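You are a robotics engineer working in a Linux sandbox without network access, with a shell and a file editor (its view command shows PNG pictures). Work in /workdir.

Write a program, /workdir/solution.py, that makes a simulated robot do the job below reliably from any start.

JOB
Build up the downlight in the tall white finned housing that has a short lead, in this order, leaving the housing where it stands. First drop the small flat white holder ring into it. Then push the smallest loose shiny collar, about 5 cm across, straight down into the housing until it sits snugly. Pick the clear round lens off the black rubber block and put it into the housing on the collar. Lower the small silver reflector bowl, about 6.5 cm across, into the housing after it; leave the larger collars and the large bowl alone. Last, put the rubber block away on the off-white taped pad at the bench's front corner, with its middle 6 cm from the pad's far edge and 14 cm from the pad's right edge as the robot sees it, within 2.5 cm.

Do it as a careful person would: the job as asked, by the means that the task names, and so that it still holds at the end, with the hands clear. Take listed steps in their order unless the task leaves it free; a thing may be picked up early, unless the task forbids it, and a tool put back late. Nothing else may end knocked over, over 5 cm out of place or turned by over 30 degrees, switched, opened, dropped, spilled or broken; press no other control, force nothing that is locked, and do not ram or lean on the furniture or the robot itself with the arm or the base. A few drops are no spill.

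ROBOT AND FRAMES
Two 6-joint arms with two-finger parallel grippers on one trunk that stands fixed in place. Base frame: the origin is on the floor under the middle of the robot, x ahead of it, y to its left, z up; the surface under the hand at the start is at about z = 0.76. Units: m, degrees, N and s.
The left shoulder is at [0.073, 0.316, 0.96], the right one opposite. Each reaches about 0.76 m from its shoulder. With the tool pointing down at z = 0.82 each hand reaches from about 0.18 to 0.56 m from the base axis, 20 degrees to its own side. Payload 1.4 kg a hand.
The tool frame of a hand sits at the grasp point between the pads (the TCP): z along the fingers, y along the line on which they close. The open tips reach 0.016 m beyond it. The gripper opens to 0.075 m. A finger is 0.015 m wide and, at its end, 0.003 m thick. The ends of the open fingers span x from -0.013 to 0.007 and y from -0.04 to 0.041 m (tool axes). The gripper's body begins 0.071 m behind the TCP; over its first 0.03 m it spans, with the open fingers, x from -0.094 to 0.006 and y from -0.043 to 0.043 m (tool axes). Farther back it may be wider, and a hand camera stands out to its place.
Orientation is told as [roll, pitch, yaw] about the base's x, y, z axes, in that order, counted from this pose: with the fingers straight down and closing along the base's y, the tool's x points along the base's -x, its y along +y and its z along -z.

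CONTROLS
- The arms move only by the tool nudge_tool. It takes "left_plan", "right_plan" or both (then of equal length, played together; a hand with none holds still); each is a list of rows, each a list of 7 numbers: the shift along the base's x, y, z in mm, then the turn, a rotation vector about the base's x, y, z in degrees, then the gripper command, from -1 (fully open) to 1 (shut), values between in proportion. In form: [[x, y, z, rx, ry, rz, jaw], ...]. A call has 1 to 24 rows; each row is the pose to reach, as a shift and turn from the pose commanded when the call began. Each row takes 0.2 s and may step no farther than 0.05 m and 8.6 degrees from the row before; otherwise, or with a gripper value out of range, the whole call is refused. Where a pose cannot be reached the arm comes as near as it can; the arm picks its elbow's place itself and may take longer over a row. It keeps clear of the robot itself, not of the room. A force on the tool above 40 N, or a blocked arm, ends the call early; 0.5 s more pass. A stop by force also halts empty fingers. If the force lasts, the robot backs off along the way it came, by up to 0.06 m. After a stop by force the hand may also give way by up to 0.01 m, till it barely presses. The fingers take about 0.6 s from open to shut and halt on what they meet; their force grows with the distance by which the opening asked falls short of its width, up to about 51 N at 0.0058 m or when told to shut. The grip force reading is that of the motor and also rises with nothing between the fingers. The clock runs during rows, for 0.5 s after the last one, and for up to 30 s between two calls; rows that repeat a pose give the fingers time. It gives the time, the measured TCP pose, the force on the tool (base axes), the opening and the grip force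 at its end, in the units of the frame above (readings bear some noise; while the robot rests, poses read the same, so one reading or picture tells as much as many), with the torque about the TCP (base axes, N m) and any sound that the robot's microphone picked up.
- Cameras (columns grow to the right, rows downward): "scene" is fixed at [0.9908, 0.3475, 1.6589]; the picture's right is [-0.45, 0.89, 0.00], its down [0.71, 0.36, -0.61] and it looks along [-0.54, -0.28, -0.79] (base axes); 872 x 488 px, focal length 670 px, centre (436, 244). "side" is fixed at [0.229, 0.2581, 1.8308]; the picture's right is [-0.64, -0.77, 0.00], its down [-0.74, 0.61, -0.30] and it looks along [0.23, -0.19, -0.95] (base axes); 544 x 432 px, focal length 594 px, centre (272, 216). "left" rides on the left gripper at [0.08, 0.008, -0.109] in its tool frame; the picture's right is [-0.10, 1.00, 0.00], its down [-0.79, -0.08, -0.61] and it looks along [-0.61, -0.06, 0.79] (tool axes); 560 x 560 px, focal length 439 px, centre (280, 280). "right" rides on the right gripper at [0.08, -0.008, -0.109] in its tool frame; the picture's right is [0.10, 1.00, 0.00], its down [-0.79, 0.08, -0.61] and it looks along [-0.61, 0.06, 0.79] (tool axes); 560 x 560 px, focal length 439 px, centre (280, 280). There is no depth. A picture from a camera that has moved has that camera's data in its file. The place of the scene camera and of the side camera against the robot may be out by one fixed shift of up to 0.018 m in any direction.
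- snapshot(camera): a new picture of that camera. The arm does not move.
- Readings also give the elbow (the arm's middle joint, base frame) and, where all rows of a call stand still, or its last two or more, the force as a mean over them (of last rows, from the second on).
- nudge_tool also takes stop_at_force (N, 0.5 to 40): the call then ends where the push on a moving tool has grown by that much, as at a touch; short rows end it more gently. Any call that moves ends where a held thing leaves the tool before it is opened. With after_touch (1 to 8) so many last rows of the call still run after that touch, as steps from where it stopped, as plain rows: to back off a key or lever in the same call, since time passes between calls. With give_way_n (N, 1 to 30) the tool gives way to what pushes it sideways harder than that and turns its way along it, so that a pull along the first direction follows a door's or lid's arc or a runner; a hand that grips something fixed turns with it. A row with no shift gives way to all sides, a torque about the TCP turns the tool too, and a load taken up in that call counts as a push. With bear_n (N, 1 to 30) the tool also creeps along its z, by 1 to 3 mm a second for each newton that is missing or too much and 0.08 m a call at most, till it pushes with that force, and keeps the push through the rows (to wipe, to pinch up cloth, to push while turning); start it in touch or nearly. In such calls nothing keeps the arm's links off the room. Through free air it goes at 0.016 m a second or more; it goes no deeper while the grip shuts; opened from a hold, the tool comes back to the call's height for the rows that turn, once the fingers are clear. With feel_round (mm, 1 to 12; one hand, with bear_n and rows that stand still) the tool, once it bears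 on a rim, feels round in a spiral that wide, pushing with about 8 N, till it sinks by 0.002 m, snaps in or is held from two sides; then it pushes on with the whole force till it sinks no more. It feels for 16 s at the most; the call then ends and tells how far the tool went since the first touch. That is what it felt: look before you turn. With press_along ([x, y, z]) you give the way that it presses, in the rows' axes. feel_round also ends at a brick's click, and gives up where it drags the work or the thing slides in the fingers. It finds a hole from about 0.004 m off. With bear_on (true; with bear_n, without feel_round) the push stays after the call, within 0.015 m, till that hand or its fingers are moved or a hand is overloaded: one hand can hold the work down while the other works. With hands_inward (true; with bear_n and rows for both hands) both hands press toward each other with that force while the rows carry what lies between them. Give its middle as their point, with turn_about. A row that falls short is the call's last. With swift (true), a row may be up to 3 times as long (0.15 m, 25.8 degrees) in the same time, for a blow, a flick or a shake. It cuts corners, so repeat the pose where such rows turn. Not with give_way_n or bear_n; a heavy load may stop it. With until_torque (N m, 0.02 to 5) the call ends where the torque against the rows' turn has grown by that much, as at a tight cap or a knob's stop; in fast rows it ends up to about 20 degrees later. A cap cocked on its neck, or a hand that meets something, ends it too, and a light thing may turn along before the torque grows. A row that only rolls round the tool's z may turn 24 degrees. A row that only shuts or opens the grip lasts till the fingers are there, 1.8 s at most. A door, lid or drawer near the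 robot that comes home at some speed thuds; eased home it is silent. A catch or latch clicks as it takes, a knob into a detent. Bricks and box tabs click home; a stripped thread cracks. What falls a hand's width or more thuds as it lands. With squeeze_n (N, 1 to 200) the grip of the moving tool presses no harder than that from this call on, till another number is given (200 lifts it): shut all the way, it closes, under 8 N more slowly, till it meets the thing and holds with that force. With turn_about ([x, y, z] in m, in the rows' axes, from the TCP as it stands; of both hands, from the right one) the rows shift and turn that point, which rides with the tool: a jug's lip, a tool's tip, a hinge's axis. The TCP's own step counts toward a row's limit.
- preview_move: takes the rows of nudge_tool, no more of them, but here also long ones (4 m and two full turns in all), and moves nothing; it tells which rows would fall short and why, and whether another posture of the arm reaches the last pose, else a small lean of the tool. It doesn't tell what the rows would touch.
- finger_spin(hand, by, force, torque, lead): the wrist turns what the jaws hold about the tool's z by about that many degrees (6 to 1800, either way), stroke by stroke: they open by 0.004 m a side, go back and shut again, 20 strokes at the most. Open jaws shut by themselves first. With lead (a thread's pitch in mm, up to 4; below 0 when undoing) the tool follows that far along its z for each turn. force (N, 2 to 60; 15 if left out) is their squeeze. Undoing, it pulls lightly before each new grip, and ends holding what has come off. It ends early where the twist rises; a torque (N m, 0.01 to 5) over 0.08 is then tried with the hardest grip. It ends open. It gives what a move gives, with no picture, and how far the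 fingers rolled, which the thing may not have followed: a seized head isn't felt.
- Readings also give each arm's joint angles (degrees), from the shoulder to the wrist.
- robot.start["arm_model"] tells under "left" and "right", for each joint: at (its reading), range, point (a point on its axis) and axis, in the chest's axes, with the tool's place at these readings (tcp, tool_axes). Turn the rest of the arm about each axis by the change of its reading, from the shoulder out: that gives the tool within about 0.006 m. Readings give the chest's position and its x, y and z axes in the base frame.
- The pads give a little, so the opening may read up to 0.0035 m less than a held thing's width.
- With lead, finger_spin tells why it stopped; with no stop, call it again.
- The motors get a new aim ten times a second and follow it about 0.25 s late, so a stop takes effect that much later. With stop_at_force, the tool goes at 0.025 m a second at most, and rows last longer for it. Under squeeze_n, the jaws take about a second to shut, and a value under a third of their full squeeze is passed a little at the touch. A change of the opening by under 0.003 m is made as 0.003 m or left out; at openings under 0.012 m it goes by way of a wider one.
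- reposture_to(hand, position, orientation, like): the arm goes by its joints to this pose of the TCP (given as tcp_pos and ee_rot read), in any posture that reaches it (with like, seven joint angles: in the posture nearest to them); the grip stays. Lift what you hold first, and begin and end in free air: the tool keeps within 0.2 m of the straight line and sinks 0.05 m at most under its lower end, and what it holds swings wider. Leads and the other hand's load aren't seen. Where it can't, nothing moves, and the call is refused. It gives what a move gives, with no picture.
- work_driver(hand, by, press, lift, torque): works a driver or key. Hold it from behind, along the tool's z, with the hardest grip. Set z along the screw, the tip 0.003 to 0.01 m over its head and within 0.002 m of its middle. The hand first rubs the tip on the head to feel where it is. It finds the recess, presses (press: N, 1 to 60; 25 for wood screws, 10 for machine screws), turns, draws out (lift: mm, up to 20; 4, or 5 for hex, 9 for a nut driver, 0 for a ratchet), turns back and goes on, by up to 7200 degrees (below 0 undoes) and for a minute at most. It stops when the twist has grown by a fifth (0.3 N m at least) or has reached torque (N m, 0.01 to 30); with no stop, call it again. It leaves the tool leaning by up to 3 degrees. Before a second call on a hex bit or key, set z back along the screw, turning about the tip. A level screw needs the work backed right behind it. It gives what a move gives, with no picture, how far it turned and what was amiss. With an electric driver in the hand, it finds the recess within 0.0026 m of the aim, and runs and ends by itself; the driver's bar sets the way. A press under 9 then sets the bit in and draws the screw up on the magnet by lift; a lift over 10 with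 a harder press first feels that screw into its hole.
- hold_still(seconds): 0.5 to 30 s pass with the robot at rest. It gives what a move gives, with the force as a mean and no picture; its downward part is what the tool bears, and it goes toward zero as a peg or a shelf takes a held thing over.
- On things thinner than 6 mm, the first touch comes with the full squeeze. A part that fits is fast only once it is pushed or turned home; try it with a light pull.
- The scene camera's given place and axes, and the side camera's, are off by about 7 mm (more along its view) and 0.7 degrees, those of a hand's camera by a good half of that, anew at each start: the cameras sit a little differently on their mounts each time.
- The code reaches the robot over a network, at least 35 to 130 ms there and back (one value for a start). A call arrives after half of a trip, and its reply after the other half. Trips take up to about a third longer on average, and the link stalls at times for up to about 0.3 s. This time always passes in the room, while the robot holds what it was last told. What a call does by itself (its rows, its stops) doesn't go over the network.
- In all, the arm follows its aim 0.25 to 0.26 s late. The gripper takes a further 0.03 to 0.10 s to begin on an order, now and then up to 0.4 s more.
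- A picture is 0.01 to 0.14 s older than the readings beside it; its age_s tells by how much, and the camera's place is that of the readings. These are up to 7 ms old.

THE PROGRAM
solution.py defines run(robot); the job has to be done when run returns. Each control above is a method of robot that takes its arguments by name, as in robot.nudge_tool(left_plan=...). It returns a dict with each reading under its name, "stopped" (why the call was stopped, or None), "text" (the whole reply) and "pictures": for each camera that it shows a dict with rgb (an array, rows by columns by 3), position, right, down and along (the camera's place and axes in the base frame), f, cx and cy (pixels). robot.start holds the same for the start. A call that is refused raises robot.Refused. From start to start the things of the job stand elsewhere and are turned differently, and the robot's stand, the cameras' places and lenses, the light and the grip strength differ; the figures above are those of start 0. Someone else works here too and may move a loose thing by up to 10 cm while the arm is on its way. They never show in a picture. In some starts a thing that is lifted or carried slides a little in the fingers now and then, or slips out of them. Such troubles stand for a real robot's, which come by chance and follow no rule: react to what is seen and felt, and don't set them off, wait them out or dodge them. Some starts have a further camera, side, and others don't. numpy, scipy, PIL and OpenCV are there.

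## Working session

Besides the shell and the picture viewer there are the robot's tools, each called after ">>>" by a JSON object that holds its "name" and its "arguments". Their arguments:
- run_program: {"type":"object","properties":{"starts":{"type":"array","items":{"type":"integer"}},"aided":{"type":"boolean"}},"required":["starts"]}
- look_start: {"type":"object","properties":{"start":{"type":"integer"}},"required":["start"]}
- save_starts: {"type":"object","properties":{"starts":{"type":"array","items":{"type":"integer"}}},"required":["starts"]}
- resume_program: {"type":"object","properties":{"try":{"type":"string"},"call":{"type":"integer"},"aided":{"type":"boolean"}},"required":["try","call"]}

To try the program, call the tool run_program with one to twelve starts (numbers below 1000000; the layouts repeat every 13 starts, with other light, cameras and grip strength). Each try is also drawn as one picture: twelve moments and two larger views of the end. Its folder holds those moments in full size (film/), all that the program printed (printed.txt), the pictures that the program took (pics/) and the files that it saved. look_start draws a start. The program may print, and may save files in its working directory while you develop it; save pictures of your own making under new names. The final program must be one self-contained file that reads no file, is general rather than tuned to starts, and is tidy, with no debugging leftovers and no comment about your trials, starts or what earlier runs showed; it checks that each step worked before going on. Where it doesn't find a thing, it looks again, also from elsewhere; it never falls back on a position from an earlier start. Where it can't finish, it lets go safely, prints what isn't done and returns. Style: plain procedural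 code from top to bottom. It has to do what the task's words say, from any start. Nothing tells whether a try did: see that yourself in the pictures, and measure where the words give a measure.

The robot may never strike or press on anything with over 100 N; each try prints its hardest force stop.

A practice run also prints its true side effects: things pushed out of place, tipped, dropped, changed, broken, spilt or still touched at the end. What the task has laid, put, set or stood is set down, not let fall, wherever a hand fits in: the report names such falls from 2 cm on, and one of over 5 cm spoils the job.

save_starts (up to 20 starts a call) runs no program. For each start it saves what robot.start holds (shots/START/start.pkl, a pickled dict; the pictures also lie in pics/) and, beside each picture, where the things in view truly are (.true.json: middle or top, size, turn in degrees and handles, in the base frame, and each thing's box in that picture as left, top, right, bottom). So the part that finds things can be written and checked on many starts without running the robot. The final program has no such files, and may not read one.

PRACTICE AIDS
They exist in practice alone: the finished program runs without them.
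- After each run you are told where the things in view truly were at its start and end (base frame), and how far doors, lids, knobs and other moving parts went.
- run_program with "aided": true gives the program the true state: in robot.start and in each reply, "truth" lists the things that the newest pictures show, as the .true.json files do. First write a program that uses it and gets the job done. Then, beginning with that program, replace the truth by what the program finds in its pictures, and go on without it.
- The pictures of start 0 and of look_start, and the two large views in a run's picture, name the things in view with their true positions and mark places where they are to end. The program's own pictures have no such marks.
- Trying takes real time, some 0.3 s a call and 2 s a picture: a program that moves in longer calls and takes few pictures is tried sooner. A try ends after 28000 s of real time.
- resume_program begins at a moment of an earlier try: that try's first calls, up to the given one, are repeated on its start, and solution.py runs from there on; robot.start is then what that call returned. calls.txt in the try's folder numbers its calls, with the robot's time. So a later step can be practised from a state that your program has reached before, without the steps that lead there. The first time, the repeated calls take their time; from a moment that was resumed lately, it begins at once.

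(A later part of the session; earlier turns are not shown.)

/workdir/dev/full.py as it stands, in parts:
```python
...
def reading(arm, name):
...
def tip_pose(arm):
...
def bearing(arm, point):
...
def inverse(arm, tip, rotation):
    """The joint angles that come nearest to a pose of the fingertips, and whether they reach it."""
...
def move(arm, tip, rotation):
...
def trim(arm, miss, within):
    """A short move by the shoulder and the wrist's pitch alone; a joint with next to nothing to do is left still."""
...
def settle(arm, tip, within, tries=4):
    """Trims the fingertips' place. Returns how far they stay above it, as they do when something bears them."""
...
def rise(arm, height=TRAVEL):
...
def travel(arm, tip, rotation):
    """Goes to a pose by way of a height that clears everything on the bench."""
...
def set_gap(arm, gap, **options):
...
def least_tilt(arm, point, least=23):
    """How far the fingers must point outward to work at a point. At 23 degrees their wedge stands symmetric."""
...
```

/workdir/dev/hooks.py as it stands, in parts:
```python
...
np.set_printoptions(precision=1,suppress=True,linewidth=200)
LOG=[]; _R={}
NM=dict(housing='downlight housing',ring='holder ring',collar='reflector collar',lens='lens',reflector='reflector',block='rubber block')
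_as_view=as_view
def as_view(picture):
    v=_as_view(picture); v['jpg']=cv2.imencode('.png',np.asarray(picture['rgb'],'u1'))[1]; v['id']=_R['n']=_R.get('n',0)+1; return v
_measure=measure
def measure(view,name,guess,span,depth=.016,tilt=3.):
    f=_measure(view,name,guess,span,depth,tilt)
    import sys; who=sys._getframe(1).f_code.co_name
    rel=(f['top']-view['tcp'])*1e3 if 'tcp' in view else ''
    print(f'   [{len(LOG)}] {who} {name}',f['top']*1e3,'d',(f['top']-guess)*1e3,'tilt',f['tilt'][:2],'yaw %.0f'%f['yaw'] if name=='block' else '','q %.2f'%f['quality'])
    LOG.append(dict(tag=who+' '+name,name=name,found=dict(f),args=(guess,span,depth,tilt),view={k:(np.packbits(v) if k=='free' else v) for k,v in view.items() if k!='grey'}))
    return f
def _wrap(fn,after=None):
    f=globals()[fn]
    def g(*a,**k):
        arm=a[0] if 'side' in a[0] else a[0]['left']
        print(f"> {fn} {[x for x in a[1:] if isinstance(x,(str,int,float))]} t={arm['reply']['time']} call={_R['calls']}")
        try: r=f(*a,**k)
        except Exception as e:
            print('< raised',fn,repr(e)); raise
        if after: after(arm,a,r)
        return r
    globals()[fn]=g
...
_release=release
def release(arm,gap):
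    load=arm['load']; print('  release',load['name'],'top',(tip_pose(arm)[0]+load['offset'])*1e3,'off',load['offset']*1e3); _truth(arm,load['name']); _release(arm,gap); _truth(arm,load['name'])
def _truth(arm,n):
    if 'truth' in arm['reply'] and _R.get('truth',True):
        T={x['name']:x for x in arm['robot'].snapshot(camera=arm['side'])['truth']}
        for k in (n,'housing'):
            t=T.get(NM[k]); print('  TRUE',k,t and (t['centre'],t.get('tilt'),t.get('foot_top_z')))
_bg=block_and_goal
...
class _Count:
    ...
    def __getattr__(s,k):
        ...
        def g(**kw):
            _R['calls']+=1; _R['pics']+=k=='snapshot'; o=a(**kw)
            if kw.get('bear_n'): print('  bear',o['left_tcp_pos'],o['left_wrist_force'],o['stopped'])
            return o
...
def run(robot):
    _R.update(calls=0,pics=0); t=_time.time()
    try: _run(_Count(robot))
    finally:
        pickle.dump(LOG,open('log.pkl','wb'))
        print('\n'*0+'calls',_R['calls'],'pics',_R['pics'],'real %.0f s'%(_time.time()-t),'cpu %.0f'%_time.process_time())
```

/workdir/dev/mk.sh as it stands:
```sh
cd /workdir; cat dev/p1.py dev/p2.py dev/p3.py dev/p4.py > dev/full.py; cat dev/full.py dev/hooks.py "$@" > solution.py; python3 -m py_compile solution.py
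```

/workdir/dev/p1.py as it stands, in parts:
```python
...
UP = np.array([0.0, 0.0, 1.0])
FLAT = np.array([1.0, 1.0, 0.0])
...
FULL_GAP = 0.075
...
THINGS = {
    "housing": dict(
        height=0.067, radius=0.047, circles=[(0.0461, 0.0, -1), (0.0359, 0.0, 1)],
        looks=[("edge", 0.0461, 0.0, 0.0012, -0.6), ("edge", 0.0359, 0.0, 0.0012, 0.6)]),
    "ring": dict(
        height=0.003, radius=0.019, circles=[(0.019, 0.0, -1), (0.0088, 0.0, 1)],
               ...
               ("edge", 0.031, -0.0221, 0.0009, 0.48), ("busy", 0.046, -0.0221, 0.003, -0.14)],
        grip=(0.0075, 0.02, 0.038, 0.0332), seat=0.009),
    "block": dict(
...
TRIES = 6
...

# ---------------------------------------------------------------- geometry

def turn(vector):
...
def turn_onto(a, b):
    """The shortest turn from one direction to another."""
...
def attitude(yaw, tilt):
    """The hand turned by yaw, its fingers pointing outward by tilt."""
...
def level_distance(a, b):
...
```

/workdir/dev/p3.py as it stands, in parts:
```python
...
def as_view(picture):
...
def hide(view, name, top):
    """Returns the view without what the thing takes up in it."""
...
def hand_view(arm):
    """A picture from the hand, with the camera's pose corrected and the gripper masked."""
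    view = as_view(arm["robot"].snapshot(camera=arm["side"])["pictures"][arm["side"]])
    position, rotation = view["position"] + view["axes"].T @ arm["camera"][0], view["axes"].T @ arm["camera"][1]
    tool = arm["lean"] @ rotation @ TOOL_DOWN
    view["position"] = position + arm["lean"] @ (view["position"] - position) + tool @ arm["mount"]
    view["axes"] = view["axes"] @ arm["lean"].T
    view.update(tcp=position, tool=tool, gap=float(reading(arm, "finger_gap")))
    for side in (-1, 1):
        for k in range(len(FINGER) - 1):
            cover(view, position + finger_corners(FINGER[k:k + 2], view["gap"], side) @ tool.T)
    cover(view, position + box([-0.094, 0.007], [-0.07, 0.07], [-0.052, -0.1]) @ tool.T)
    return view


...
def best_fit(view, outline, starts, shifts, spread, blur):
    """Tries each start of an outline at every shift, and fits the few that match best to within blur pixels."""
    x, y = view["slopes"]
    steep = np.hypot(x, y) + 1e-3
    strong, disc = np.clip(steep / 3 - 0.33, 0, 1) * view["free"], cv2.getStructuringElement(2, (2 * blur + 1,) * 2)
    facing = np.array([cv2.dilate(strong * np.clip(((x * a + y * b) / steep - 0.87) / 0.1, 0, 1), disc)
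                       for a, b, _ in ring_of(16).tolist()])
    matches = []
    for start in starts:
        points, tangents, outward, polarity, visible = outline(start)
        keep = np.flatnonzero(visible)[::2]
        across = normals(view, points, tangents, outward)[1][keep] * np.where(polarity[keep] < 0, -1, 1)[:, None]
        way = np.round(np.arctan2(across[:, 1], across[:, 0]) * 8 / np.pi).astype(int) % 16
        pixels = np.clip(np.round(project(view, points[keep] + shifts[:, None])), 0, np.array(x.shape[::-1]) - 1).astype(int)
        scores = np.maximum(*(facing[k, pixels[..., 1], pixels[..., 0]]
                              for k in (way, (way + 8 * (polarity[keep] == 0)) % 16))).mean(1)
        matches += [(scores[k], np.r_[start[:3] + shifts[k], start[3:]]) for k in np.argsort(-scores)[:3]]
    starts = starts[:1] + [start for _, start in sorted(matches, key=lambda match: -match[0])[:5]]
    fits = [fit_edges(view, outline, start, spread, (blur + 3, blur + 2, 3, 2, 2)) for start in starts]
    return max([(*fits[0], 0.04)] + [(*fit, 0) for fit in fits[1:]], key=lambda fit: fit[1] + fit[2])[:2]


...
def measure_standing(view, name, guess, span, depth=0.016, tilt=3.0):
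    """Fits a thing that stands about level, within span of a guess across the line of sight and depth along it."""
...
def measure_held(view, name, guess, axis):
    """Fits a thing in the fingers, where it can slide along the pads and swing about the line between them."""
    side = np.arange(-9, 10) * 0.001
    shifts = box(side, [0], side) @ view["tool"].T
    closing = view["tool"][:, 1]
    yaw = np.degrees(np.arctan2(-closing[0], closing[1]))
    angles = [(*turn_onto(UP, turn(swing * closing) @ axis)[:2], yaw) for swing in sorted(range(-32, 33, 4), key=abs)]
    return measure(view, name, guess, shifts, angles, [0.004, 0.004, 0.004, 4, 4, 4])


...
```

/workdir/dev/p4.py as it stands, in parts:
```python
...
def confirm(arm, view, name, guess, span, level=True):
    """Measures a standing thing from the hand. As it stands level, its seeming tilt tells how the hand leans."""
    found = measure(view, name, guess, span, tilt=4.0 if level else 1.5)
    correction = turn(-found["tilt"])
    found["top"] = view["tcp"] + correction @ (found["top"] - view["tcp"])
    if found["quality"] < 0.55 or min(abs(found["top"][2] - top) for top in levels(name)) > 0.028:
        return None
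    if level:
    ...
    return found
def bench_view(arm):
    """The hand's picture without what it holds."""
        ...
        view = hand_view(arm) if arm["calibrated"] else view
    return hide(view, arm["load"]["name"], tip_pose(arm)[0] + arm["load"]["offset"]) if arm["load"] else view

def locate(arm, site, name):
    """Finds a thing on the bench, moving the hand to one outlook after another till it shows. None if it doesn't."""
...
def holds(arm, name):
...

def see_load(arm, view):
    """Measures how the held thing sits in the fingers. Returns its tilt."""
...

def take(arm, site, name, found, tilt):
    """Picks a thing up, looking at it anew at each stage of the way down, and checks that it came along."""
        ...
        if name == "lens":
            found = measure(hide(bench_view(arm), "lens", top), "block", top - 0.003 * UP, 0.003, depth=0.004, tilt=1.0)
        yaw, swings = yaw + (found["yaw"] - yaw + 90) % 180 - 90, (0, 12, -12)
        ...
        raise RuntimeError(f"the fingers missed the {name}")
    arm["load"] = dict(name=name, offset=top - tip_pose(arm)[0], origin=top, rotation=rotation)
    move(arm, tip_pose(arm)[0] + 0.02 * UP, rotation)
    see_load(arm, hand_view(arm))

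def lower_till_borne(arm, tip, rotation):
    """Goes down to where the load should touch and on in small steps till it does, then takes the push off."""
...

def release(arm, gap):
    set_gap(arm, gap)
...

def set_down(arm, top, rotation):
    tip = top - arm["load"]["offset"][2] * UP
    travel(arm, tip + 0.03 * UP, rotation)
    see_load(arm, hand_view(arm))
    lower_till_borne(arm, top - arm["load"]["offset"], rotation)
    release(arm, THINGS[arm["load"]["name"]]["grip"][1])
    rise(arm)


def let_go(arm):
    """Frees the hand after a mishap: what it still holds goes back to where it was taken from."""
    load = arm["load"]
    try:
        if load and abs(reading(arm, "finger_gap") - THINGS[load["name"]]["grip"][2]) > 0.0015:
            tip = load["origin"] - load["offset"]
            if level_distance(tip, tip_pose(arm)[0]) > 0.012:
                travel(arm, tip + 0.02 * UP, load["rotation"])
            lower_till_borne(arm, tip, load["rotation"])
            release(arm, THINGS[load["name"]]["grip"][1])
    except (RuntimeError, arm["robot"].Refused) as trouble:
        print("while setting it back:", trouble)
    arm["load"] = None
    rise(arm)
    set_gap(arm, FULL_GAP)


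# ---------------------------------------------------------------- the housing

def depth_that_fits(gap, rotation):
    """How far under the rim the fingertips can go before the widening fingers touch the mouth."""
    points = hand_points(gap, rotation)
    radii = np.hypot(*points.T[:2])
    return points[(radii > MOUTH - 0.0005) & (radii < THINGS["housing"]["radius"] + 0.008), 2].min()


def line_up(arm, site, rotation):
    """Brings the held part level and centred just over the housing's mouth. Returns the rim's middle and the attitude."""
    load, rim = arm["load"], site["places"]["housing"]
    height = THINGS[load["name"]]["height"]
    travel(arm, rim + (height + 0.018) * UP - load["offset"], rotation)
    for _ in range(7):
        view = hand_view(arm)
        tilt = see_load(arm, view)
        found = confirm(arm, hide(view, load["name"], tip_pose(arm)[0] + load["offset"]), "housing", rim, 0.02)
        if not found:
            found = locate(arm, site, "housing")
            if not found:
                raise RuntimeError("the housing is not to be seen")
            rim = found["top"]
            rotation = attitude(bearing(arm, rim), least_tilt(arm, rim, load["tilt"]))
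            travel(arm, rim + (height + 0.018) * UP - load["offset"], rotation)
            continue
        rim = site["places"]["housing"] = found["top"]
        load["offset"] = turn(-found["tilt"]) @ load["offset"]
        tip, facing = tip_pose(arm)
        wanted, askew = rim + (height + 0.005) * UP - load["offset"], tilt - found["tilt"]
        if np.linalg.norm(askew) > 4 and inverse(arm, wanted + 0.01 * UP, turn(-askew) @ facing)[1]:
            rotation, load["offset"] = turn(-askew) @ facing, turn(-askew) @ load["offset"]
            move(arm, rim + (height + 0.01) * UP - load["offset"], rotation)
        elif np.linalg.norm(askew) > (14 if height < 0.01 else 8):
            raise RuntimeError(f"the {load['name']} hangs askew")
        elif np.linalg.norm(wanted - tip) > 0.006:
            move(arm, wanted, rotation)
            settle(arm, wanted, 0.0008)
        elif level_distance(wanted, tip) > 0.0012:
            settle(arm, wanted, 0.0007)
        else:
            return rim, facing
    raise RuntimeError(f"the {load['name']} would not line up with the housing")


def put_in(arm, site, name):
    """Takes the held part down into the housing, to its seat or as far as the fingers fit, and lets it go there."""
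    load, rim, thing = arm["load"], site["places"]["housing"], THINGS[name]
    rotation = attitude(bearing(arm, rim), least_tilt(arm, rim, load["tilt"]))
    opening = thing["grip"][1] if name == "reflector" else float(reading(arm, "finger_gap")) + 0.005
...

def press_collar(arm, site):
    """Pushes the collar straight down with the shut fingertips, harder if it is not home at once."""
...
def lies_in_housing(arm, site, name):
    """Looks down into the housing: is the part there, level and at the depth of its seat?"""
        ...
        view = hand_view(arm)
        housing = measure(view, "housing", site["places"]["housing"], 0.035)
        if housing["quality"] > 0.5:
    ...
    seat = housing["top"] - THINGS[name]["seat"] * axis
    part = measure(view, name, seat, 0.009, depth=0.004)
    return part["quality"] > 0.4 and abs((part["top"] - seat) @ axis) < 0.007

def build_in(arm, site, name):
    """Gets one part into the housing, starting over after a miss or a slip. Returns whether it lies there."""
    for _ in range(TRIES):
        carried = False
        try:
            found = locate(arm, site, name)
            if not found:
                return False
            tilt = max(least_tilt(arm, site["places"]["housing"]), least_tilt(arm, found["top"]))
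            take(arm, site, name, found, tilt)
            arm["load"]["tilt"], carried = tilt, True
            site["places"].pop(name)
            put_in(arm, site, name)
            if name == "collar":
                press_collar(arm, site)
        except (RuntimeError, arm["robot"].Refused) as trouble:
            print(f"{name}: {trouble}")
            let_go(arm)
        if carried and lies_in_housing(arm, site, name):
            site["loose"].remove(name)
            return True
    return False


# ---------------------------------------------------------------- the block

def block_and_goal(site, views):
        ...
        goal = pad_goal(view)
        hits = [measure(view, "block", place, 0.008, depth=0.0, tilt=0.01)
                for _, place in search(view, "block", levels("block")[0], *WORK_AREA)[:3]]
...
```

```bash
cd /workdir; python3 - <<'E'
s=open('dev/p3.py').read()
s=s.replace('''    view = as_view(arm["robot"].snapshot(camera=arm["side"])["pictures"][arm["side"]])
''','''    arm["reply"] = arm["robot"].snapshot(camera=arm["side"])
    view = as_view(arm["reply"]["pictures"][arm["side"]])
''')
s=s.replace("[0.004, 0.004, 0.004, 4, 4, 4])","[0.0012, 0.0012, 0.0012, 2, 2, 3])")
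s=s.replace("[(*fits[0], 0.04)]","[(*fits[0], 0.08)]")
open('dev/p3.py','w').write(s)
s=open('dev/p1.py').read()
s=s.replace("grip=(0.0075, 0.02, 0.038, 0.0332)","grip=(0.0075, 0.02, 0.04, 0.0332)")
open('dev/p1.py','w').write(s)

s=open('dev/p4.py').read()
def rep(a,b,n=1):
    global s
    assert s.count(a)>=1,a
    s=s.replace(a,b)
def sub(a,b,new):
    global s
    i=s.index(a); j=s.index(b,i); s=s[:i]+new+s[j:]
rep('found = measure(view, name, guess, span, tilt=4.0 if level else 1.5)','found = measure_standing(view, name, guess, span, tilt=4.0 if level else 1.5)')
rep('found["quality"] < 0.55 or','found["quality"] < 0.62 or')
rep('''tip_pose(arm)[0] + arm["load"]["offset"]) if arm["load"] else view''','''load_top(arm)) if arm["load"] else view''')
sub('def see_load','def take','''def load_top(arm):
    tip, rotation = tip_pose(arm)
    return tip + rotation @ arm["load"]["offset"]


def see_load(arm, view):
    """Measures how the held thing sits in the fingers: its top and its axis, both in the hand's frame."""
    load, (tip, rotation) = arm["load"], tip_pose(arm)
    if not holds(arm, load["name"]):
        raise RuntimeError(f"the {load['name']} is no longer in the fingers")
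    found = measure_held(view, load["name"], load_top(arm), rotation @ load["axis"])
    if found["quality"] < 0.45:
        raise RuntimeError(f"the {load['name']} sits badly in the fingers")
    load.update(offset=rotation.T @ (found["top"] - tip), axis=rotation.T @ turn(found["tilt"]) @ UP)


''')
rep('found = measure(hide(bench_view(arm), "lens", top), "block", top - 0.003 * UP, 0.003, depth=0.004, tilt=1.0)',
    'found = measure_standing(hide(bench_view(arm), "lens", top), "block", top - 0.003 * UP, 0.016, 0.004, 1.0)')
rep('''    arm["load"] = dict(name=name, offset=top - tip_pose(arm)[0], origin=top, rotation=rotation)
    move(arm, tip_pose(arm)[0] + 0.02 * UP, rotation)
''','''    tip, facing = tip_pose(arm)
    arm["load"] = dict(name=name, offset=facing.T @ (top - tip), axis=facing.T @ UP, origin=top, rotation=facing, tilt=tilt)
    move(arm, tip + 0.02 * UP, rotation)
''')
sub('def set_down','# ------','''def set_down(arm, top, rotation):
    load = arm["load"]
    travel(arm, top + 0.03 * UP - rotation @ load["offset"], rotation)
    see_load(arm, hand_view(arm))
    lower_till_borne(arm, top - rotation @ load["offset"], rotation)
    release(arm, THINGS[load["name"]]["grip"][1])
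    rise(arm)


def let_go(arm):
    """Frees the hand after a mishap: what it still holds goes back to where it was taken from.

    Returns where the hand was if its load had slipped out, else None.
    """
    load, lost_at = arm["load"], None
    arm["reply"] = arm["robot"].hold_still(seconds=1.5)
    try:
        if load and abs(reading(arm, "finger_gap") - THINGS[load["name"]]["grip"][2]) < 0.003:
            lost_at = tip_pose(arm)[0]
        elif load:
            tip = load["origin"] - load["rotation"] @ load["offset"]
            if level_distance(tip, tip_pose(arm)[0]) > 0.012:
                travel(arm, tip + 0.02 * UP, load["rotation"])
            lower_till_borne(arm, tip, load["rotation"])
            release(arm, THINGS[load["name"]]["grip"][1])
    except (RuntimeError, arm["robot"].Refused) as trouble:
        print("while setting it back:", trouble)
    arm["load"] = None
    rise(arm)
    set_gap(arm, FULL_GAP)
    return lost_at


''')
sub('def line_up','def press_collar','''def line_up(arm, site, rotation):
    """Brings the held part level and centred just over the housing's mouth. Returns the rim's middle and the attitude."""
    load, rim = arm["load"], site["places"]["housing"]
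    height = THINGS[load["name"]]["height"]
    travel(arm, rim + (height + 0.018) * UP - rotation @ load["offset"], rotation)
    for _ in range(8):
        view = hand_view(arm)
        see_load(arm, view)
        found = confirm(arm, hide(view, load["name"], load_top(arm)), "housing", rim, 0.02)
        if not found:
            found = locate(arm, site, "housing")
            if not found:
                raise RuntimeError("the housing is not to be seen")
            rim = found["top"]
            rotation = attitude(bearing(arm, rim), least_tilt(arm, rim, load["tilt"]))
            travel(arm, rim + (height + 0.018) * UP - rotation @ load["offset"], rotation)
            continue
        rim = site["places"]["housing"] = found["top"]
        tip, facing = tip_pose(arm)
        wanted, righting = rim + (height + 0.005) * UP - facing @ load["offset"], turn_onto(facing @ load["axis"], UP)
        if np.linalg.norm(righting) > 4 and inverse(arm, wanted + 0.01 * UP, turn(righting) @ facing)[1]:
            rotation = turn(righting) @ facing
            move(arm, rim + (height + 0.01) * UP - rotation @ load["offset"], rotation)
        elif np.linalg.norm(righting) > (14 if height < 0.01 else 8):
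            raise RuntimeError(f"the {load['name']} hangs askew")
        elif np.linalg.norm(wanted - tip) > 0.006:
            move(arm, wanted, rotation)
            settle(arm, wanted, 0.0008)
        elif level_distance(wanted, tip) > 0.0012:
            settle(arm, wanted, 0.0007)
        else:
            return rim, facing
    raise RuntimeError(f"the {load['name']} would not line up with the housing")


def put_in(arm, site, name):
    """Takes the held part down into the housing, to its seat or as far as the fingers fit, and lets it go there."""
    load, rim, thing = arm["load"], site["places"]["housing"], THINGS[name]
    rotation = attitude(bearing(arm, rim), least_tilt(arm, rim, load["tilt"]))
    opening = thing["grip"][1] if name == "reflector" else float(reading(arm, "finger_gap")) + 0.005
    for _ in range(4):
        rim, rotation = line_up(arm, site, rotation)
        mouth = rim + thing["height"] * UP - rotation @ load["offset"]
        seat = rim - thing["seat"] * UP - rotation @ load["offset"]
        end = seat * FLAT + max(seat[2], rim[2] - depth_that_fits(opening, rotation)) * UP
        trim(arm, mouth - 0.008 * UP - tip_pose(arm)[0], 0.0016)
        if settle(arm, mouth - 0.008 * UP, 0.002, tries=2) > 0.005:
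            continue
        if name == "reflector":
            lower_till_borne(arm, end, rotation)
        else:
            move(arm, end + 0.001 * UP, rotation)
            settle(arm, end, 0.0015, tries=3)
        if tip_pose(arm)[0][2] - end[2] < 0.008:
            release(arm, opening)
            move(arm, end * FLAT + (rim[2] + 0.015) * UP, rotation)
            return rotation
    raise RuntimeError(f"the {name} would not go into the housing")


''')
rep('housing = measure(view, "housing"','housing = measure_standing(view, "housing"')
rep('part = measure(view, name, seat, 0.009, depth=0.004)','part = measure_standing(view, name, seat, 0.009, depth=0.004)')
rep('hits = [measure(view, "block", place','hits = [measure_standing(view, "block", place')
sub('def build_in','# ------','''def build_in(arm, site, name):
    """Gets one part into the housing, starting over after a miss or a slip. Returns whether it lies there."""
    for _ in range(TRIES):
        try:
            found = locate(arm, site, name)
            if not found:
                return False
            tilt = max(least_tilt(arm, site["places"]["housing"]), least_tilt(arm, found["top"]))
            take(arm, site, name, found, tilt)
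            site["places"].pop(name)
            put_in(arm, site, name)
            if name == "collar":
                press_collar(arm, site)
        except (RuntimeError, arm["robot"].Refused) as trouble:
            print(f"{name}: {trouble}")
            lost_at = let_go(arm)
            if lost_at is None or level_distance(lost_at, site["places"]["housing"]) > 0.06 or not lies_in_housing(arm, site, name):
                continue
        else:
            lies_in_housing(arm, site, name)
        site["loose"].remove(name)
        return True
    return False


''')
open('dev/p4.py','w').write(s)

s=open('dev/hooks.py').read()
sub('_measure=measure','def _wrap','''_measure=measure
def measure(view,name,guess,shifts,angles,spread):
    f=_measure(view,name,guess,shifts,angles,spread)
    import sys; who=sys._getframe(2).f_code.co_name
    t=_R.get('T',{}).get(NM[name]); e=''
    if t and t.get('foot_top_z'): e=(f['top']-np.r_[t['centre'][:2],t['foot_top_z'][1]])*1e3
    print(f'   [{len(LOG)}] {who} {name}',f['top']*1e3,'d',(f['top']-guess)*1e3,'tilt',f['tilt'][:2],'yaw %.0f'%f['yaw'] if name=='block' else '','q %.2f'%f['quality'],'err',e)
    LOG.append(dict(tag=who+' '+name,name=name,found=dict(f),args=(guess,angles[0]),truth=_R.get('T'),call=_R['calls'],view={k:(np.packbits(v) if k=='free' else v) for k,v in view.items() if k not in('grey','slopes')}))
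    return f
''')
sub('def release','_bg=','''def release(arm,gap):
    load=arm['load']; print('  release',load['name'],'top',load_top(arm)*1e3,'off',tip_pose(arm)[1]@load['offset']*1e3); _truth(arm,load['name']); _release(arm,gap); _truth(arm,load['name'])
def _truth(arm,n):
    if 'truth' in arm['reply']:
        T={x['name']:x for x in arm['reply']['truth']}
        print('  TRUE',[(k,t['centre'],t.get('tilt'),t.get('foot_top_z')) for k in (n,'housing') for t in [T.get(NM[k])] if t])
''')
rep('''            if kw.get('bear_n')''','''            if 'truth' in o: _R['T']={x['name']:x for x in o['truth']}
            if o['stopped']: print('  STOPPED',k,o['stopped'],o['text'][-200:].replace('\\n',' | ') if 0 else '')
            if kw.get('bear_n')''')
open('dev/hooks.py','w').write(s)
E
sh dev/mk.sh
```

```text
(no output)
```

>>> {"name": "run_program", "arguments": {"starts": [1,0,6], "aided": true}}

```text
start 1: the program crashed; ended at 7 s after 7 calls; force stops 0; side effects: none; picture: runs/019_start1/film.png
truly, at the start (base frame, m): holder ring middle [0.569, 0.35, 0.762], turned 107.0 degrees; downlight housing middle [0.547, 0.088, 0.794], turned -76.0 degrees; reflector collar middle [0.36, 0.04, 0.774], turned -90.0 degrees; first housing mouth top [0.547, 0.088, 0.775], turned -68.0 degrees; lens middle [0.34, 0.14, 0.785], turned -90.0 degrees; reflector middle [0.38, 0.24, 0.776], turned -90.0 degrees; rubber block middle [0.34, 0.14, 0.772], turned -90.0 degrees; taped work pad top [0.334, -0.182, 0.762], turned -90.0 degrees; right torque collar middle [0.325, -0.305, 0.971], turned to 60.0 degrees (shut 0.0, open 200.0); electric screwdriver middle [0.326, -0.305, 1.085], turned -60.0 degrees; right driver bit middle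 [0.324, -0.305, 0.917], turned to -0.0 degrees (shut 0.0, open 360.0); right start lever middle [0.338, -0.326, 1.057], turned to -0.0 degrees (shut 0.0, open 4.0); tissue paper middle [0.264, -0.215, 0.762], its own corners [[0.224, -0.196, 0.762], [0.245, -0.255, 0.762], [0.303, -0.233, 0.762], [0.282, -0.175, 0.762]], 100% lying open; tissue paper middle [0.31, 0.356, 0.762], its own corners [[0.301, 0.353, 0.764], [0.306, 0.347, 0.76], [0.319, 0.358, 0.76], [0.313, 0.365, 0.76]], 100% lying open; small downlight housing middle [0.491, -0.169, 0.783], turned -90.0 degrees; large reflector collar middle [0.368, 0.702, 0.78], turned -22.0 degrees
truly, at the end (base frame, m): holder ring middle [0.569, 0.35, 0.762], turned 107.0 degrees; downlight housing middle [0.547, 0.088, 0.794], turned -76.0 degrees; reflector collar middle [0.36, 0.04, 0.774], turned -90.0 degrees; first housing mouth top [0.547, 0.088, 0.775], turned -68.0 degrees; lens middle [0.34, 0.14, 0.785], turned -90.0 degrees; reflector middle [0.38, 0.24, 0.776], turned -90.0 degrees; rubber block middle [0.34, 0.14, 0.772], turned -90.0 degrees; taped work pad top [0.334, -0.182, 0.762], turned -90.0 degrees; electric screwdriver middle [0.326, -0.305, 1.085], turned -60.0 degrees; right start lever middle [0.338, -0.326, 1.057], turned to -0.0 degrees (shut 0.0, open 4.0); right torque collar middle [0.325, -0.305, 0.971], turned to 60.0 degrees (shut 0.0, open 200.0); downlight lead middle [0.498, 0.078, 0.764]; lead connector middle [0.46, 0.086, 0.763], turned -106.0 degrees; right driver bit middle [0.324, -0.305, 0.917], turned to -0.0 degrees (shut 0.0, open 360.0); screw middle [0.54, -0.065, 0.762], turned 105.0 degrees; screw middle [0.528, -0.069, 0.762], turned 98.0 degrees
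truly, parts that move: right torque collar turns from 0 (shut) to 200 (open) degrees: 60 at the start, 60 to 60 on the way, 60 at the end; right driver bit turns from 0 (shut) to 360 (open) degrees: -0 at the start, -0 to -0 on the way, -0 at the end; right start lever turns from 0 (shut) to 4 (open) degrees: -0 at the start, -0 to -0 on the way, -0 at the end
> locate ['housing'] t=0.0 call=1
< raised locate KeyError('left_finger_gap')
calls 7 pics 3 real 11 s cpu 3
Traceback (most recent call last):
  File "solution.py", line 1039, in run
    try: _run(_Count(robot))
         ~~~~^^^^^^^^^^^^^^^
  File "solution.py", line 967, in run
    housing = locate(left, site, "housing")
  File "solution.py", line 1005, in g
    try: r=f(*a,**k)
           ~^^^^^^^^
  File "solution.py", line 632, in locate
    view = bench_view(arm)
  File "solution.py", line 615, in bench_view
    view = hand_view(arm)
  File "solution.py", line 337, in hand_view
    view.update(tcp=position, tool=tool, gap=float(reading(arm, "finger_gap")))
                                                   ~~~~~~~^^^^^^^^^^^^^^^^^^^
  File "solution.py", line 138, in reading
    return np.array(arm["reply"][arm["side"] + "_" + name], float)
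                    ~~~~~~~~~~~~^^^^^^^^^^^^^^^^^^^^^^^^^^
KeyError: 'left_finger_gap'

start 0: the program crashed; ended at 6 s after 7 calls; force stops 0; side effects: none; picture: runs/019_start0/film.png
truly, at the start (base frame, m): holder ring middle [0.568, 0.358, 0.762], turned 149.0 degrees; downlight housing middle [0.655, 0.204, 0.794], turned -23.0 degrees; reflector collar middle [0.46, 0.14, 0.774], turned -90.0 degrees; first housing mouth top [0.655, 0.204, 0.775], turned -15.0 degrees; lens middle [0.44, 0.24, 0.785], turned -90.0 degrees; reflector middle [0.48, 0.34, 0.776], turned -90.0 degrees; rubber block middle [0.44, 0.24, 0.772], turned -90.0 degrees; taped work pad top [0.434, -0.082, 0.762], turned -90.0 degrees; right driver bit middle [0.425, -0.205, 0.917], turned to -0.0 degrees (shut 0.0, open 360.0); right torque collar middle [0.425, -0.205, 0.971], turned to 60.0 degrees (shut 0.0, open 200.0); tape roll middle [0.549, -0.268, 0.786], turned -90.0 degrees; right start lever middle [0.438, -0.226, 1.057], turned to -0.0 degrees (shut 0.0, open 4.0); tissue paper middle [0.364, -0.115, 0.762], its own corners [[0.324, -0.096, 0.762], [0.345, -0.155, 0.762], [0.403, -0.133, 0.762], [0.382, -0.075, 0.762]], 100% lying open; LED test bulb middle [0.467, -0.401, 0.69], turned 0.0 degrees; electric screwdriver middle [0.426, -0.205, 1.085], turned -60.0 degrees; right direction switch middle [0.404, -0.218, 1.143], slid to -0.0 (shut 0.0, open 0.01)
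truly, at the end (base frame, m): holder ring middle [0.568, 0.358, 0.762], turned 149.0 degrees; downlight housing middle [0.655, 0.204, 0.794], turned -23.0 degrees; reflector collar middle [0.46, 0.14, 0.774], turned -90.0 degrees; first housing mouth top [0.655, 0.204, 0.775], turned -15.0 degrees; lens middle [0.44, 0.24, 0.785], turned -90.0 degrees; reflector middle [0.48, 0.34, 0.776], turned -90.0 degrees; rubber block middle [0.44, 0.24, 0.772], turned -90.0 degrees; taped work pad top [0.434, -0.082, 0.762], turned -90.0 degrees; right driver bit middle [0.425, -0.205, 0.917], turned to -0.0 degrees (shut 0.0, open 360.0); right torque collar middle [0.425, -0.205, 0.971], turned to 60.0 degrees (shut 0.0, open 200.0); tape roll middle [0.549, -0.268, 0.786], turned -90.0 degrees; right start lever middle [0.438, -0.226, 1.057], turned to -0.0 degrees (shut 0.0, open 4.0); downlight lead middle [0.633, 0.159, 0.764]; lead connector middle [0.604, 0.133, 0.763], turned -53.0 degrees; tissue paper middle [0.364, -0.115, 0.762], its own corners [[0.324, -0.096, 0.762], [0.345, -0.155, 0.762], [0.403, -0.133, 0.762], [0.382, -0.075, 0.762]], 100% lying open; LED test bulb middle [0.467, -0.401, 0.69], turned 0.0 degrees
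truly, parts that move: right driver bit turns from 0 (shut) to 360 (open) degrees: -0 at the start, -0 to -0 on the way, -0 at the end; right torque collar turns from 0 (shut) to 200 (open) degrees: 60 at the start, 60 to 60 on the way, 60 at the end; right start lever turns from 0 (shut) to 4 (open) degrees: -0 at the start, -0 to -0 on the way, -0 at the end; right direction switch slides from 0 (shut) to 10 (open) mm: -0 at the start, -0 to -0 on the way, -0 at the end
> locate ['housing'] t=0.0 call=0
< raised locate KeyError('left_finger_gap')
calls 7 pics 3 real 10 s cpu 3
Traceback (most recent call last):
  File "solution.py", line 1039, in run
    try: _run(_Count(robot))
         ~~~~^^^^^^^^^^^^^^^
  File "solution.py", line 967, in run
    housing = locate(left, site, "housing")
  File "solution.py", line 1005, in g
    try: r=f(*a,**k)
           ~^^^^^^^^
  File "solution.py", line 632, in locate
    view = bench_view(arm)
  File "solution.py", line 615, in bench_view
    view = hand_view(arm)
  File "solution.py", line 337, in hand_view
    view.update(tcp=position, tool=tool, gap=float(reading(arm, "finger_gap")))
                                                   ~~~~~~~^^^^^^^^^^^^^^^^^^^
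  File "solution.py", line 138, in reading
    return np.array(arm["reply"][arm["side"] + "_" + name], float)
                    ~~~~~~~~~~~~^^^^^^^^^^^^^^^^^^^^^^^^^^
KeyError: 'left_finger_gap'

start 6: the program crashed; ended at 8 s after 7 calls; force stops 0; side effects: none; picture: runs/019_start6/film.png
truly, at the start (base frame, m): holder ring middle [0.515, 0.127, 0.762], turned 3.0 degrees; downlight housing middle [0.593, 0.011, 0.794], turned -10.0 degrees; reflector collar middle [0.41, -0.06, 0.774], turned -90.0 degrees; first housing mouth top [0.593, 0.011, 0.775], turned -2.0 degrees; lens middle [0.39, 0.04, 0.785], turned -90.0 degrees; reflector middle [0.43, 0.14, 0.776], turned -90.0 degrees; rubber block middle [0.39, 0.04, 0.772], turned -90.0 degrees; taped work pad top [0.384, -0.282, 0.762], turned -90.0 degrees; large reflector collar middle [0.418, 0.602, 0.78], turned -22.0 degrees; tissue paper middle [0.36, 0.256, 0.762], its own corners [[0.351, 0.253, 0.764], [0.356, 0.247, 0.76], [0.369, 0.258, 0.76], [0.363, 0.265, 0.76]], 100% lying open; right torque collar middle [0.375, -0.405, 0.971], turned to 60.0 degrees (shut 0.0, open 200.0); tissue paper middle [0.313, -0.315, 0.762], its own corners [[0.274, -0.296, 0.762], [0.295, -0.355, 0.762], [0.353, -0.333, 0.762], [0.332, -0.275, 0.762]], 100% lying open; electric screwdriver middle [0.376, -0.405, 1.085], turned -60.0 degrees; right driver bit middle [0.374, -0.405, 0.917], turned to -0.0 degrees (shut 0.0, open 360.0); right start lever middle [0.388, -0.426, 1.057], turned to -0.0 degrees (shut 0.0, open 4.0); large reflector collar middle [0.562, 0.483, 0.78], turned -28.0 degrees
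truly, at the end (base frame, m): holder ring middle [0.515, 0.127, 0.762], turned 3.0 degrees; downlight housing middle [0.593, 0.011, 0.794], turned -10.0 degrees; reflector collar middle [0.41, -0.06, 0.774], turned -90.0 degrees; first housing mouth top [0.593, 0.011, 0.775], turned -2.0 degrees; lens middle [0.39, 0.04, 0.785], turned -90.0 degrees; reflector middle [0.43, 0.14, 0.776], turned -90.0 degrees; rubber block middle [0.39, 0.04, 0.772], turned -90.0 degrees; taped work pad top [0.384, -0.282, 0.762], turned -90.0 degrees; downlight lead middle [0.582, -0.037, 0.764]; lead connector middle [0.559, -0.069, 0.763], turned -40.0 degrees; electric screwdriver middle [0.376, -0.405, 1.085], turned -60.0 degrees; tissue paper middle [0.36, 0.256, 0.762], its own corners [[0.351, 0.253, 0.764], [0.356, 0.247, 0.76], [0.369, 0.258, 0.76], [0.363, 0.265, 0.76]], 100% lying open; screw middle [0.59, -0.165, 0.762], turned 105.0 degrees; screw middle [0.578, -0.169, 0.762], turned 98.0 degrees; screw middle [0.598, -0.166, 0.766], turned -80.0 degrees; screw middle [0.583, -0.172, 0.762], turned 97.0 degrees
truly, parts that move: right torque collar turns from 0 (shut) to 200 (open) degrees: 60 at the start, 60 to 60 on the way, 60 at the end; right driver bit turns from 0 (shut) to 360 (open) degrees: -0 at the start, -0 to -0 on the way, -0 at the end; right start lever turns from 0 (shut) to 4 (open) degrees: -0 at the start, -0 to -0 on the way, -0 at the end
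> locate ['housing'] t=0.0 call=1
< raised locate KeyError('left_finger_gap')
calls 7 pics 3 real 11 s cpu 3
Traceback (most recent call last):
  File "solution.py", line 1039, in run
    try: _run(_Count(robot))
         ~~~~^^^^^^^^^^^^^^^
  File "solution.py", line 967, in run
    housing = locate(left, site, "housing")
  File "solution.py", line 1005, in g
    try: r=f(*a,**k)
           ~^^^^^^^^
  File "solution.py", line 632, in locate
    view = bench_view(arm)
  File "solution.py", line 615, in bench_view
    view = hand_view(arm)
  File "solution.py", line 337, in hand_view
    view.update(tcp=position, tool=tool, gap=float(reading(arm, "finger_gap")))
                                                   ~~~~~~~^^^^^^^^^^^^^^^^^^^
  File "solution.py", line 138, in reading
    return np.array(arm["reply"][arm["side"] + "_" + name], float)
                    ~~~~~~~~~~~~^^^^^^^^^^^^^^^^^^^^^^^^^^
KeyError: 'left_finger_gap'
```

```bash
cd /workdir; python3 - <<'E'
s=open('dev/p3.py').read()
s=s.replace('''    arm["reply"] = arm["robot"].snapshot(camera=arm["side"])
    view = as_view(arm["reply"]["pictures"][arm["side"]])
''','''    view = as_view(arm["robot"].snapshot(camera=arm["side"])["pictures"][arm["side"]])
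''')
open('dev/p3.py','w').write(s)
s=open('dev/hooks.py').read()
s=s.replace("LOG=[]; _R={}","""LOG=[]; _R={}
import builtins
_DBG=open('dbg.txt','w')
def print(*a):
    builtins.print(*a,file=_DBG,flush=True)
    if not str(a[0]).startswith((' ','>','<')): builtins.print(*[str(x)[:90] for x in a])""")
s=s.replace("print('\\n'*0+'calls'","print('calls'")
open('dev/hooks.py','w').write(s)
E
sh dev/mk.sh
```

```text
(no output)
```

>>> {"name": "run_program", "arguments": {"starts": [1,0,6], "aided": true}}

```text
start 1: the program ran to its end; ended at 202 s after 211 calls; force stops 0; side effects: housing was pushed out of place; housing is still touched; picture: runs/020_start1/film.png
truly, at the start (base frame, m): holder ring middle [0.569, 0.35, 0.762], turned 107.0 degrees; downlight housing middle [0.547, 0.088, 0.794], turned -76.0 degrees; reflector collar middle [0.36, 0.04, 0.774], turned -90.0 degrees; first housing mouth top [0.547, 0.088, 0.775], turned -68.0 degrees; lens middle [0.34, 0.14, 0.785], turned -90.0 degrees; reflector middle [0.38, 0.24, 0.776], turned -90.0 degrees; rubber block middle [0.34, 0.14, 0.772], turned -90.0 degrees; taped work pad top [0.334, -0.182, 0.762], turned -90.0 degrees; right torque collar middle [0.325, -0.305, 0.971], turned to 60.0 degrees (shut 0.0, open 200.0); electric screwdriver middle [0.326, -0.305, 1.085], turned -60.0 degrees; right driver bit middle [0.324, -0.305, 0.917], turned to -0.0 degrees (shut 0.0, open 360.0); right start lever middle [0.338, -0.326, 1.057], turned to -0.0 degrees (shut 0.0, open 4.0); tissue paper middle [0.264, -0.215, 0.762], its own corners [[0.224, -0.196, 0.762], [0.245, -0.255, 0.762], [0.303, -0.233, 0.762], [0.282, -0.175, 0.762]], 100% lying open; tissue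 paper middle [0.31, 0.356, 0.762], its own corners [[0.301, 0.353, 0.764], [0.306, 0.347, 0.76], [0.319, 0.358, 0.76], [0.313, 0.365, 0.76]], 100% lying open; small downlight housing middle [0.491, -0.169, 0.783], turned -90.0 degrees; large reflector collar middle [0.368, 0.702, 0.78], turned -22.0 degrees
truly, at the end (base frame, m): downlight housing middle [0.446, 0.566, 0.91], turned -17.0 degrees; reflector collar middle [0.448, 0.572, 0.905], turned -16.0 degrees; first housing mouth top [0.444, 0.563, 0.891], turned -9.0 degrees; lens middle [0.34, 0.14, 0.785], turned -90.0 degrees; reflector middle [0.38, 0.24, 0.776], turned -90.0 degrees; rubber block middle [0.34, 0.14, 0.772], turned -90.0 degrees; taped work pad top [0.334, -0.182, 0.762], turned -90.0 degrees; downlight lead middle [0.427, 0.516, 0.881]; lead connector middle [0.405, 0.491, 0.862], turned -43.0 degrees; large reflector collar middle [0.512, 0.583, 0.78], turned -28.0 degrees; electric screwdriver middle [0.326, -0.305, 1.085], turned -60.0 degrees; right start lever middle [0.338, -0.326, 1.057], turned to -0.0 degrees (shut 0.0, open 4.0); right torque collar middle [0.325, -0.305, 0.971], turned to 60.0 degrees (shut 0.0, open 200.0); large reflector collar middle [0.538, 0.672, 0.78], turned -42.0 degrees; large reflector collar middle [0.368, 0.702, 0.78], turned -22.0 degrees; right driver bit middle [0.324, -0.305, 0.917], turned to -0.0 degrees (shut 0.0, open 360.0)
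truly, parts that move: right torque collar turns from 0 (shut) to 200 (open) degrees: 60 at the start, 60 to 60 on the way, 60 at the end; right driver bit turns from 0 (shut) to 360 (open) degrees: -0 at the start, -0 to -0 on the way, -0 at the end; right start lever turns from 0 (shut) to 4 (open) degrees: -0 at the start, -0 to -0 on the way, -0 at the end
ring: stopped (left hand): the held thing left the tool; the commanded pose is now the mea
collar: the housing is not to be seen under the hand
not done: collar, lens, reflector, block
calls 211 pics 74 real 453 s cpu 40

start 0: the program ran to its end; ended at 184 s after 205 calls; force stops 0; side effects: housing was pushed out of place; housing is still touched; picture: runs/020_start0/film.png
truly, at the start (base frame, m): holder ring middle [0.568, 0.358, 0.762], turned 149.0 degrees; downlight housing middle [0.655, 0.204, 0.794], turned -23.0 degrees; reflector collar middle [0.46, 0.14, 0.774], turned -90.0 degrees; first housing mouth top [0.655, 0.204, 0.775], turned -15.0 degrees; lens middle [0.44, 0.24, 0.785], turned -90.0 degrees; reflector middle [0.48, 0.34, 0.776], turned -90.0 degrees; rubber block middle [0.44, 0.24, 0.772], turned -90.0 degrees; taped work pad top [0.434, -0.082, 0.762], turned -90.0 degrees; right driver bit middle [0.425, -0.205, 0.917], turned to -0.0 degrees (shut 0.0, open 360.0); right torque collar middle [0.425, -0.205, 0.971], turned to 60.0 degrees (shut 0.0, open 200.0); tape roll middle [0.549, -0.268, 0.786], turned -90.0 degrees; right start lever middle [0.438, -0.226, 1.057], turned to -0.0 degrees (shut 0.0, open 4.0); tissue paper middle [0.364, -0.115, 0.762], its own corners [[0.324, -0.096, 0.762], [0.345, -0.155, 0.762], [0.403, -0.133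, 0.762], [0.382, -0.075, 0.762]], 100% lying open; LED test bulb middle [0.467, -0.401, 0.69], turned 0.0 degrees; electric screwdriver middle [0.426, -0.205, 1.085], turned -60.0 degrees; right direction switch middle [0.404, -0.218, 1.143], slid to -0.0 (shut 0.0, open 0.01)
truly, at the end (base frame, m): downlight housing middle [0.262, 0.641, 0.91], turned 43.0 degrees; reflector collar middle [0.263, 0.646, 0.903], turned -15.0 degrees; first housing mouth top [0.258, 0.633, 0.893], turned 52.0 degrees; lens middle [0.44, 0.24, 0.785], turned -90.0 degrees; reflector middle [0.48, 0.34, 0.776], turned -90.0 degrees; rubber block middle [0.44, 0.24, 0.772], turned -90.0 degrees; taped work pad top [0.434, -0.082, 0.762], turned -90.0 degrees; downlight lead middle [0.29, 0.595, 0.883]; right driver bit middle [0.425, -0.205, 0.917], turned to -0.0 degrees (shut 0.0, open 360.0); lead connector middle [0.304, 0.563, 0.866], turned 34.0 degrees; right torque collar middle [0.425, -0.205, 0.971], turned to 60.0 degrees (shut 0.0, open 200.0); tape roll middle [0.549, -0.268, 0.786], turned -90.0 degrees; right start lever middle [0.438, -0.226, 1.057], turned to -0.0 degrees (shut 0.0, open 4.0); tissue paper middle [0.364, -0.115, 0.762], its own corners [[0.324, -0.096, 0.762], [0.345, -0.155, 0.762], [0.403, -0.133, 0.762], [0.382, -0.075, 0.762]], 100% lying open; LED test bulb middle [0.467, -0.401, 0.69], turned 0.0 degrees; electric screwdriver middle [0.426, -0.205, 1.085], turned -60.0 degrees
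truly, parts that move: right driver bit turns from 0 (shut) to 360 (open) degrees: -0 at the start, -0 to -0 on the way, -0 at the end; right torque collar turns from 0 (shut) to 200 (open) degrees: 60 at the start, 60 to 60 on the way, 60 at the end; right start lever turns from 0 (shut) to 4 (open) degrees: -0 at the start, -0 to -0 on the way, -0 at the end; right direction switch slides from 0 (shut) to 10 (open) mm: -0 at the start, -0 to -0 on the way, -0 at the end
collar: the housing is not to be seen under the hand
not done: collar, lens, reflector, block
calls 205 pics 70 real 403 s cpu 38

start 6: the program ran to its end; ended at 594 s after 627 calls; force stops 0; side effects: housing was pushed out of place; picture: runs/020_start6/film.png
truly, at the start (base frame, m): holder ring middle [0.515, 0.127, 0.762], turned 3.0 degrees; downlight housing middle [0.593, 0.011, 0.794], turned -10.0 degrees; reflector collar middle [0.41, -0.06, 0.774], turned -90.0 degrees; first housing mouth top [0.593, 0.011, 0.775], turned -2.0 degrees; lens middle [0.39, 0.04, 0.785], turned -90.0 degrees; reflector middle [0.43, 0.14, 0.776], turned -90.0 degrees; rubber block middle [0.39, 0.04, 0.772], turned -90.0 degrees; taped work pad top [0.384, -0.282, 0.762], turned -90.0 degrees; large reflector collar middle [0.418, 0.602, 0.78], turned -22.0 degrees; tissue paper middle [0.36, 0.256, 0.762], its own corners [[0.351, 0.253, 0.764], [0.356, 0.247, 0.76], [0.369, 0.258, 0.76], [0.363, 0.265, 0.76]], 100% lying open; right torque collar middle [0.375, -0.405, 0.971], turned to 60.0 degrees (shut 0.0, open 200.0); tissue paper middle [0.313, -0.315, 0.762], its own corners [[0.274, -0.296, 0.762], [0.295, -0.355, 0.762], [0.353, -0.333, 0.762], [0.332,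 -0.275, 0.762]], 100% lying open; electric screwdriver middle [0.376, -0.405, 1.085], turned -60.0 degrees; right driver bit middle [0.374, -0.405, 0.917], turned to -0.0 degrees (shut 0.0, open 360.0); right start lever middle [0.388, -0.426, 1.057], turned to -0.0 degrees (shut 0.0, open 4.0); large reflector collar middle [0.562, 0.483, 0.78], turned -28.0 degrees
truly, at the end (base frame, m): holder ring middle [0.597, -0.001, 0.778], turned 57.0 degrees; downlight housing middle [0.596, -0.002, 0.794], turned 50.0 degrees; reflector collar middle [0.6, 0.0, 0.79], turned 7.0 degrees; first housing mouth top [0.596, -0.002, 0.775], turned 58.0 degrees; lens middle [0.605, -0.014, 0.801], turned -88.0 degrees; reflector middle [0.592, -0.001, 0.804], turned -102.0 degrees; rubber block middle [0.39, 0.04, 0.772], turned -90.0 degrees; taped work pad top [0.384, -0.282, 0.762], turned -90.0 degrees; electric screwdriver middle [0.376, -0.405, 1.085], turned -60.0 degrees; right torque collar middle [0.375, -0.405, 0.971], turned to 60.0 degrees (shut 0.0, open 200.0); right start lever middle [0.388, -0.426, 1.057], turned to -0.0 degrees (shut 0.0, open 4.0); right driver bit middle [0.374, -0.405, 0.917], turned to -0.0 degrees (shut 0.0, open 360.0); tissue paper middle [0.313, -0.315, 0.762], its own corners [[0.274, -0.296, 0.762], [0.295, -0.355, 0.762], [0.353, -0.333, 0.762], [0.332, -0.275, 0.762]], 100% lying open; tissue paper middle [0.36, 0.256, 0.762], its own corners [[0.351, 0.253, 0.764], [0.356, 0.247, 0.76], [0.369, 0.258, 0.76], [0.363, 0.265, 0.76]], 100% lying open; large reflector collar middle [0.418, 0.602, 0.78], turned -22.0 degrees
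truly, parts that move: right torque collar turns from 0 (shut) to 200 (open) degrees: 60 at the start, 60 to 60 on the way, 60 at the end; right driver bit turns from 0 (shut) to 360 (open) degrees: -0 at the start, -0 to -0 on the way, -0 at the end; right start lever turns from 0 (shut) to 4 (open) degrees: -0 at the start, -0 to -0 on the way, -0 at the end; first housing left screw turns from 1800 (shut) to 0 (open) degrees: -0 at the start, -0 to -0 on the way, -0 at the end
reflector: the reflector sits badly in the fingers
reflector: the housing is not to be seen
reflector: the reflector would not go into the housing
reflector: the reflector would not go into the housing
not done: block
calls 627 pics 150 real 736 s cpu 44
```

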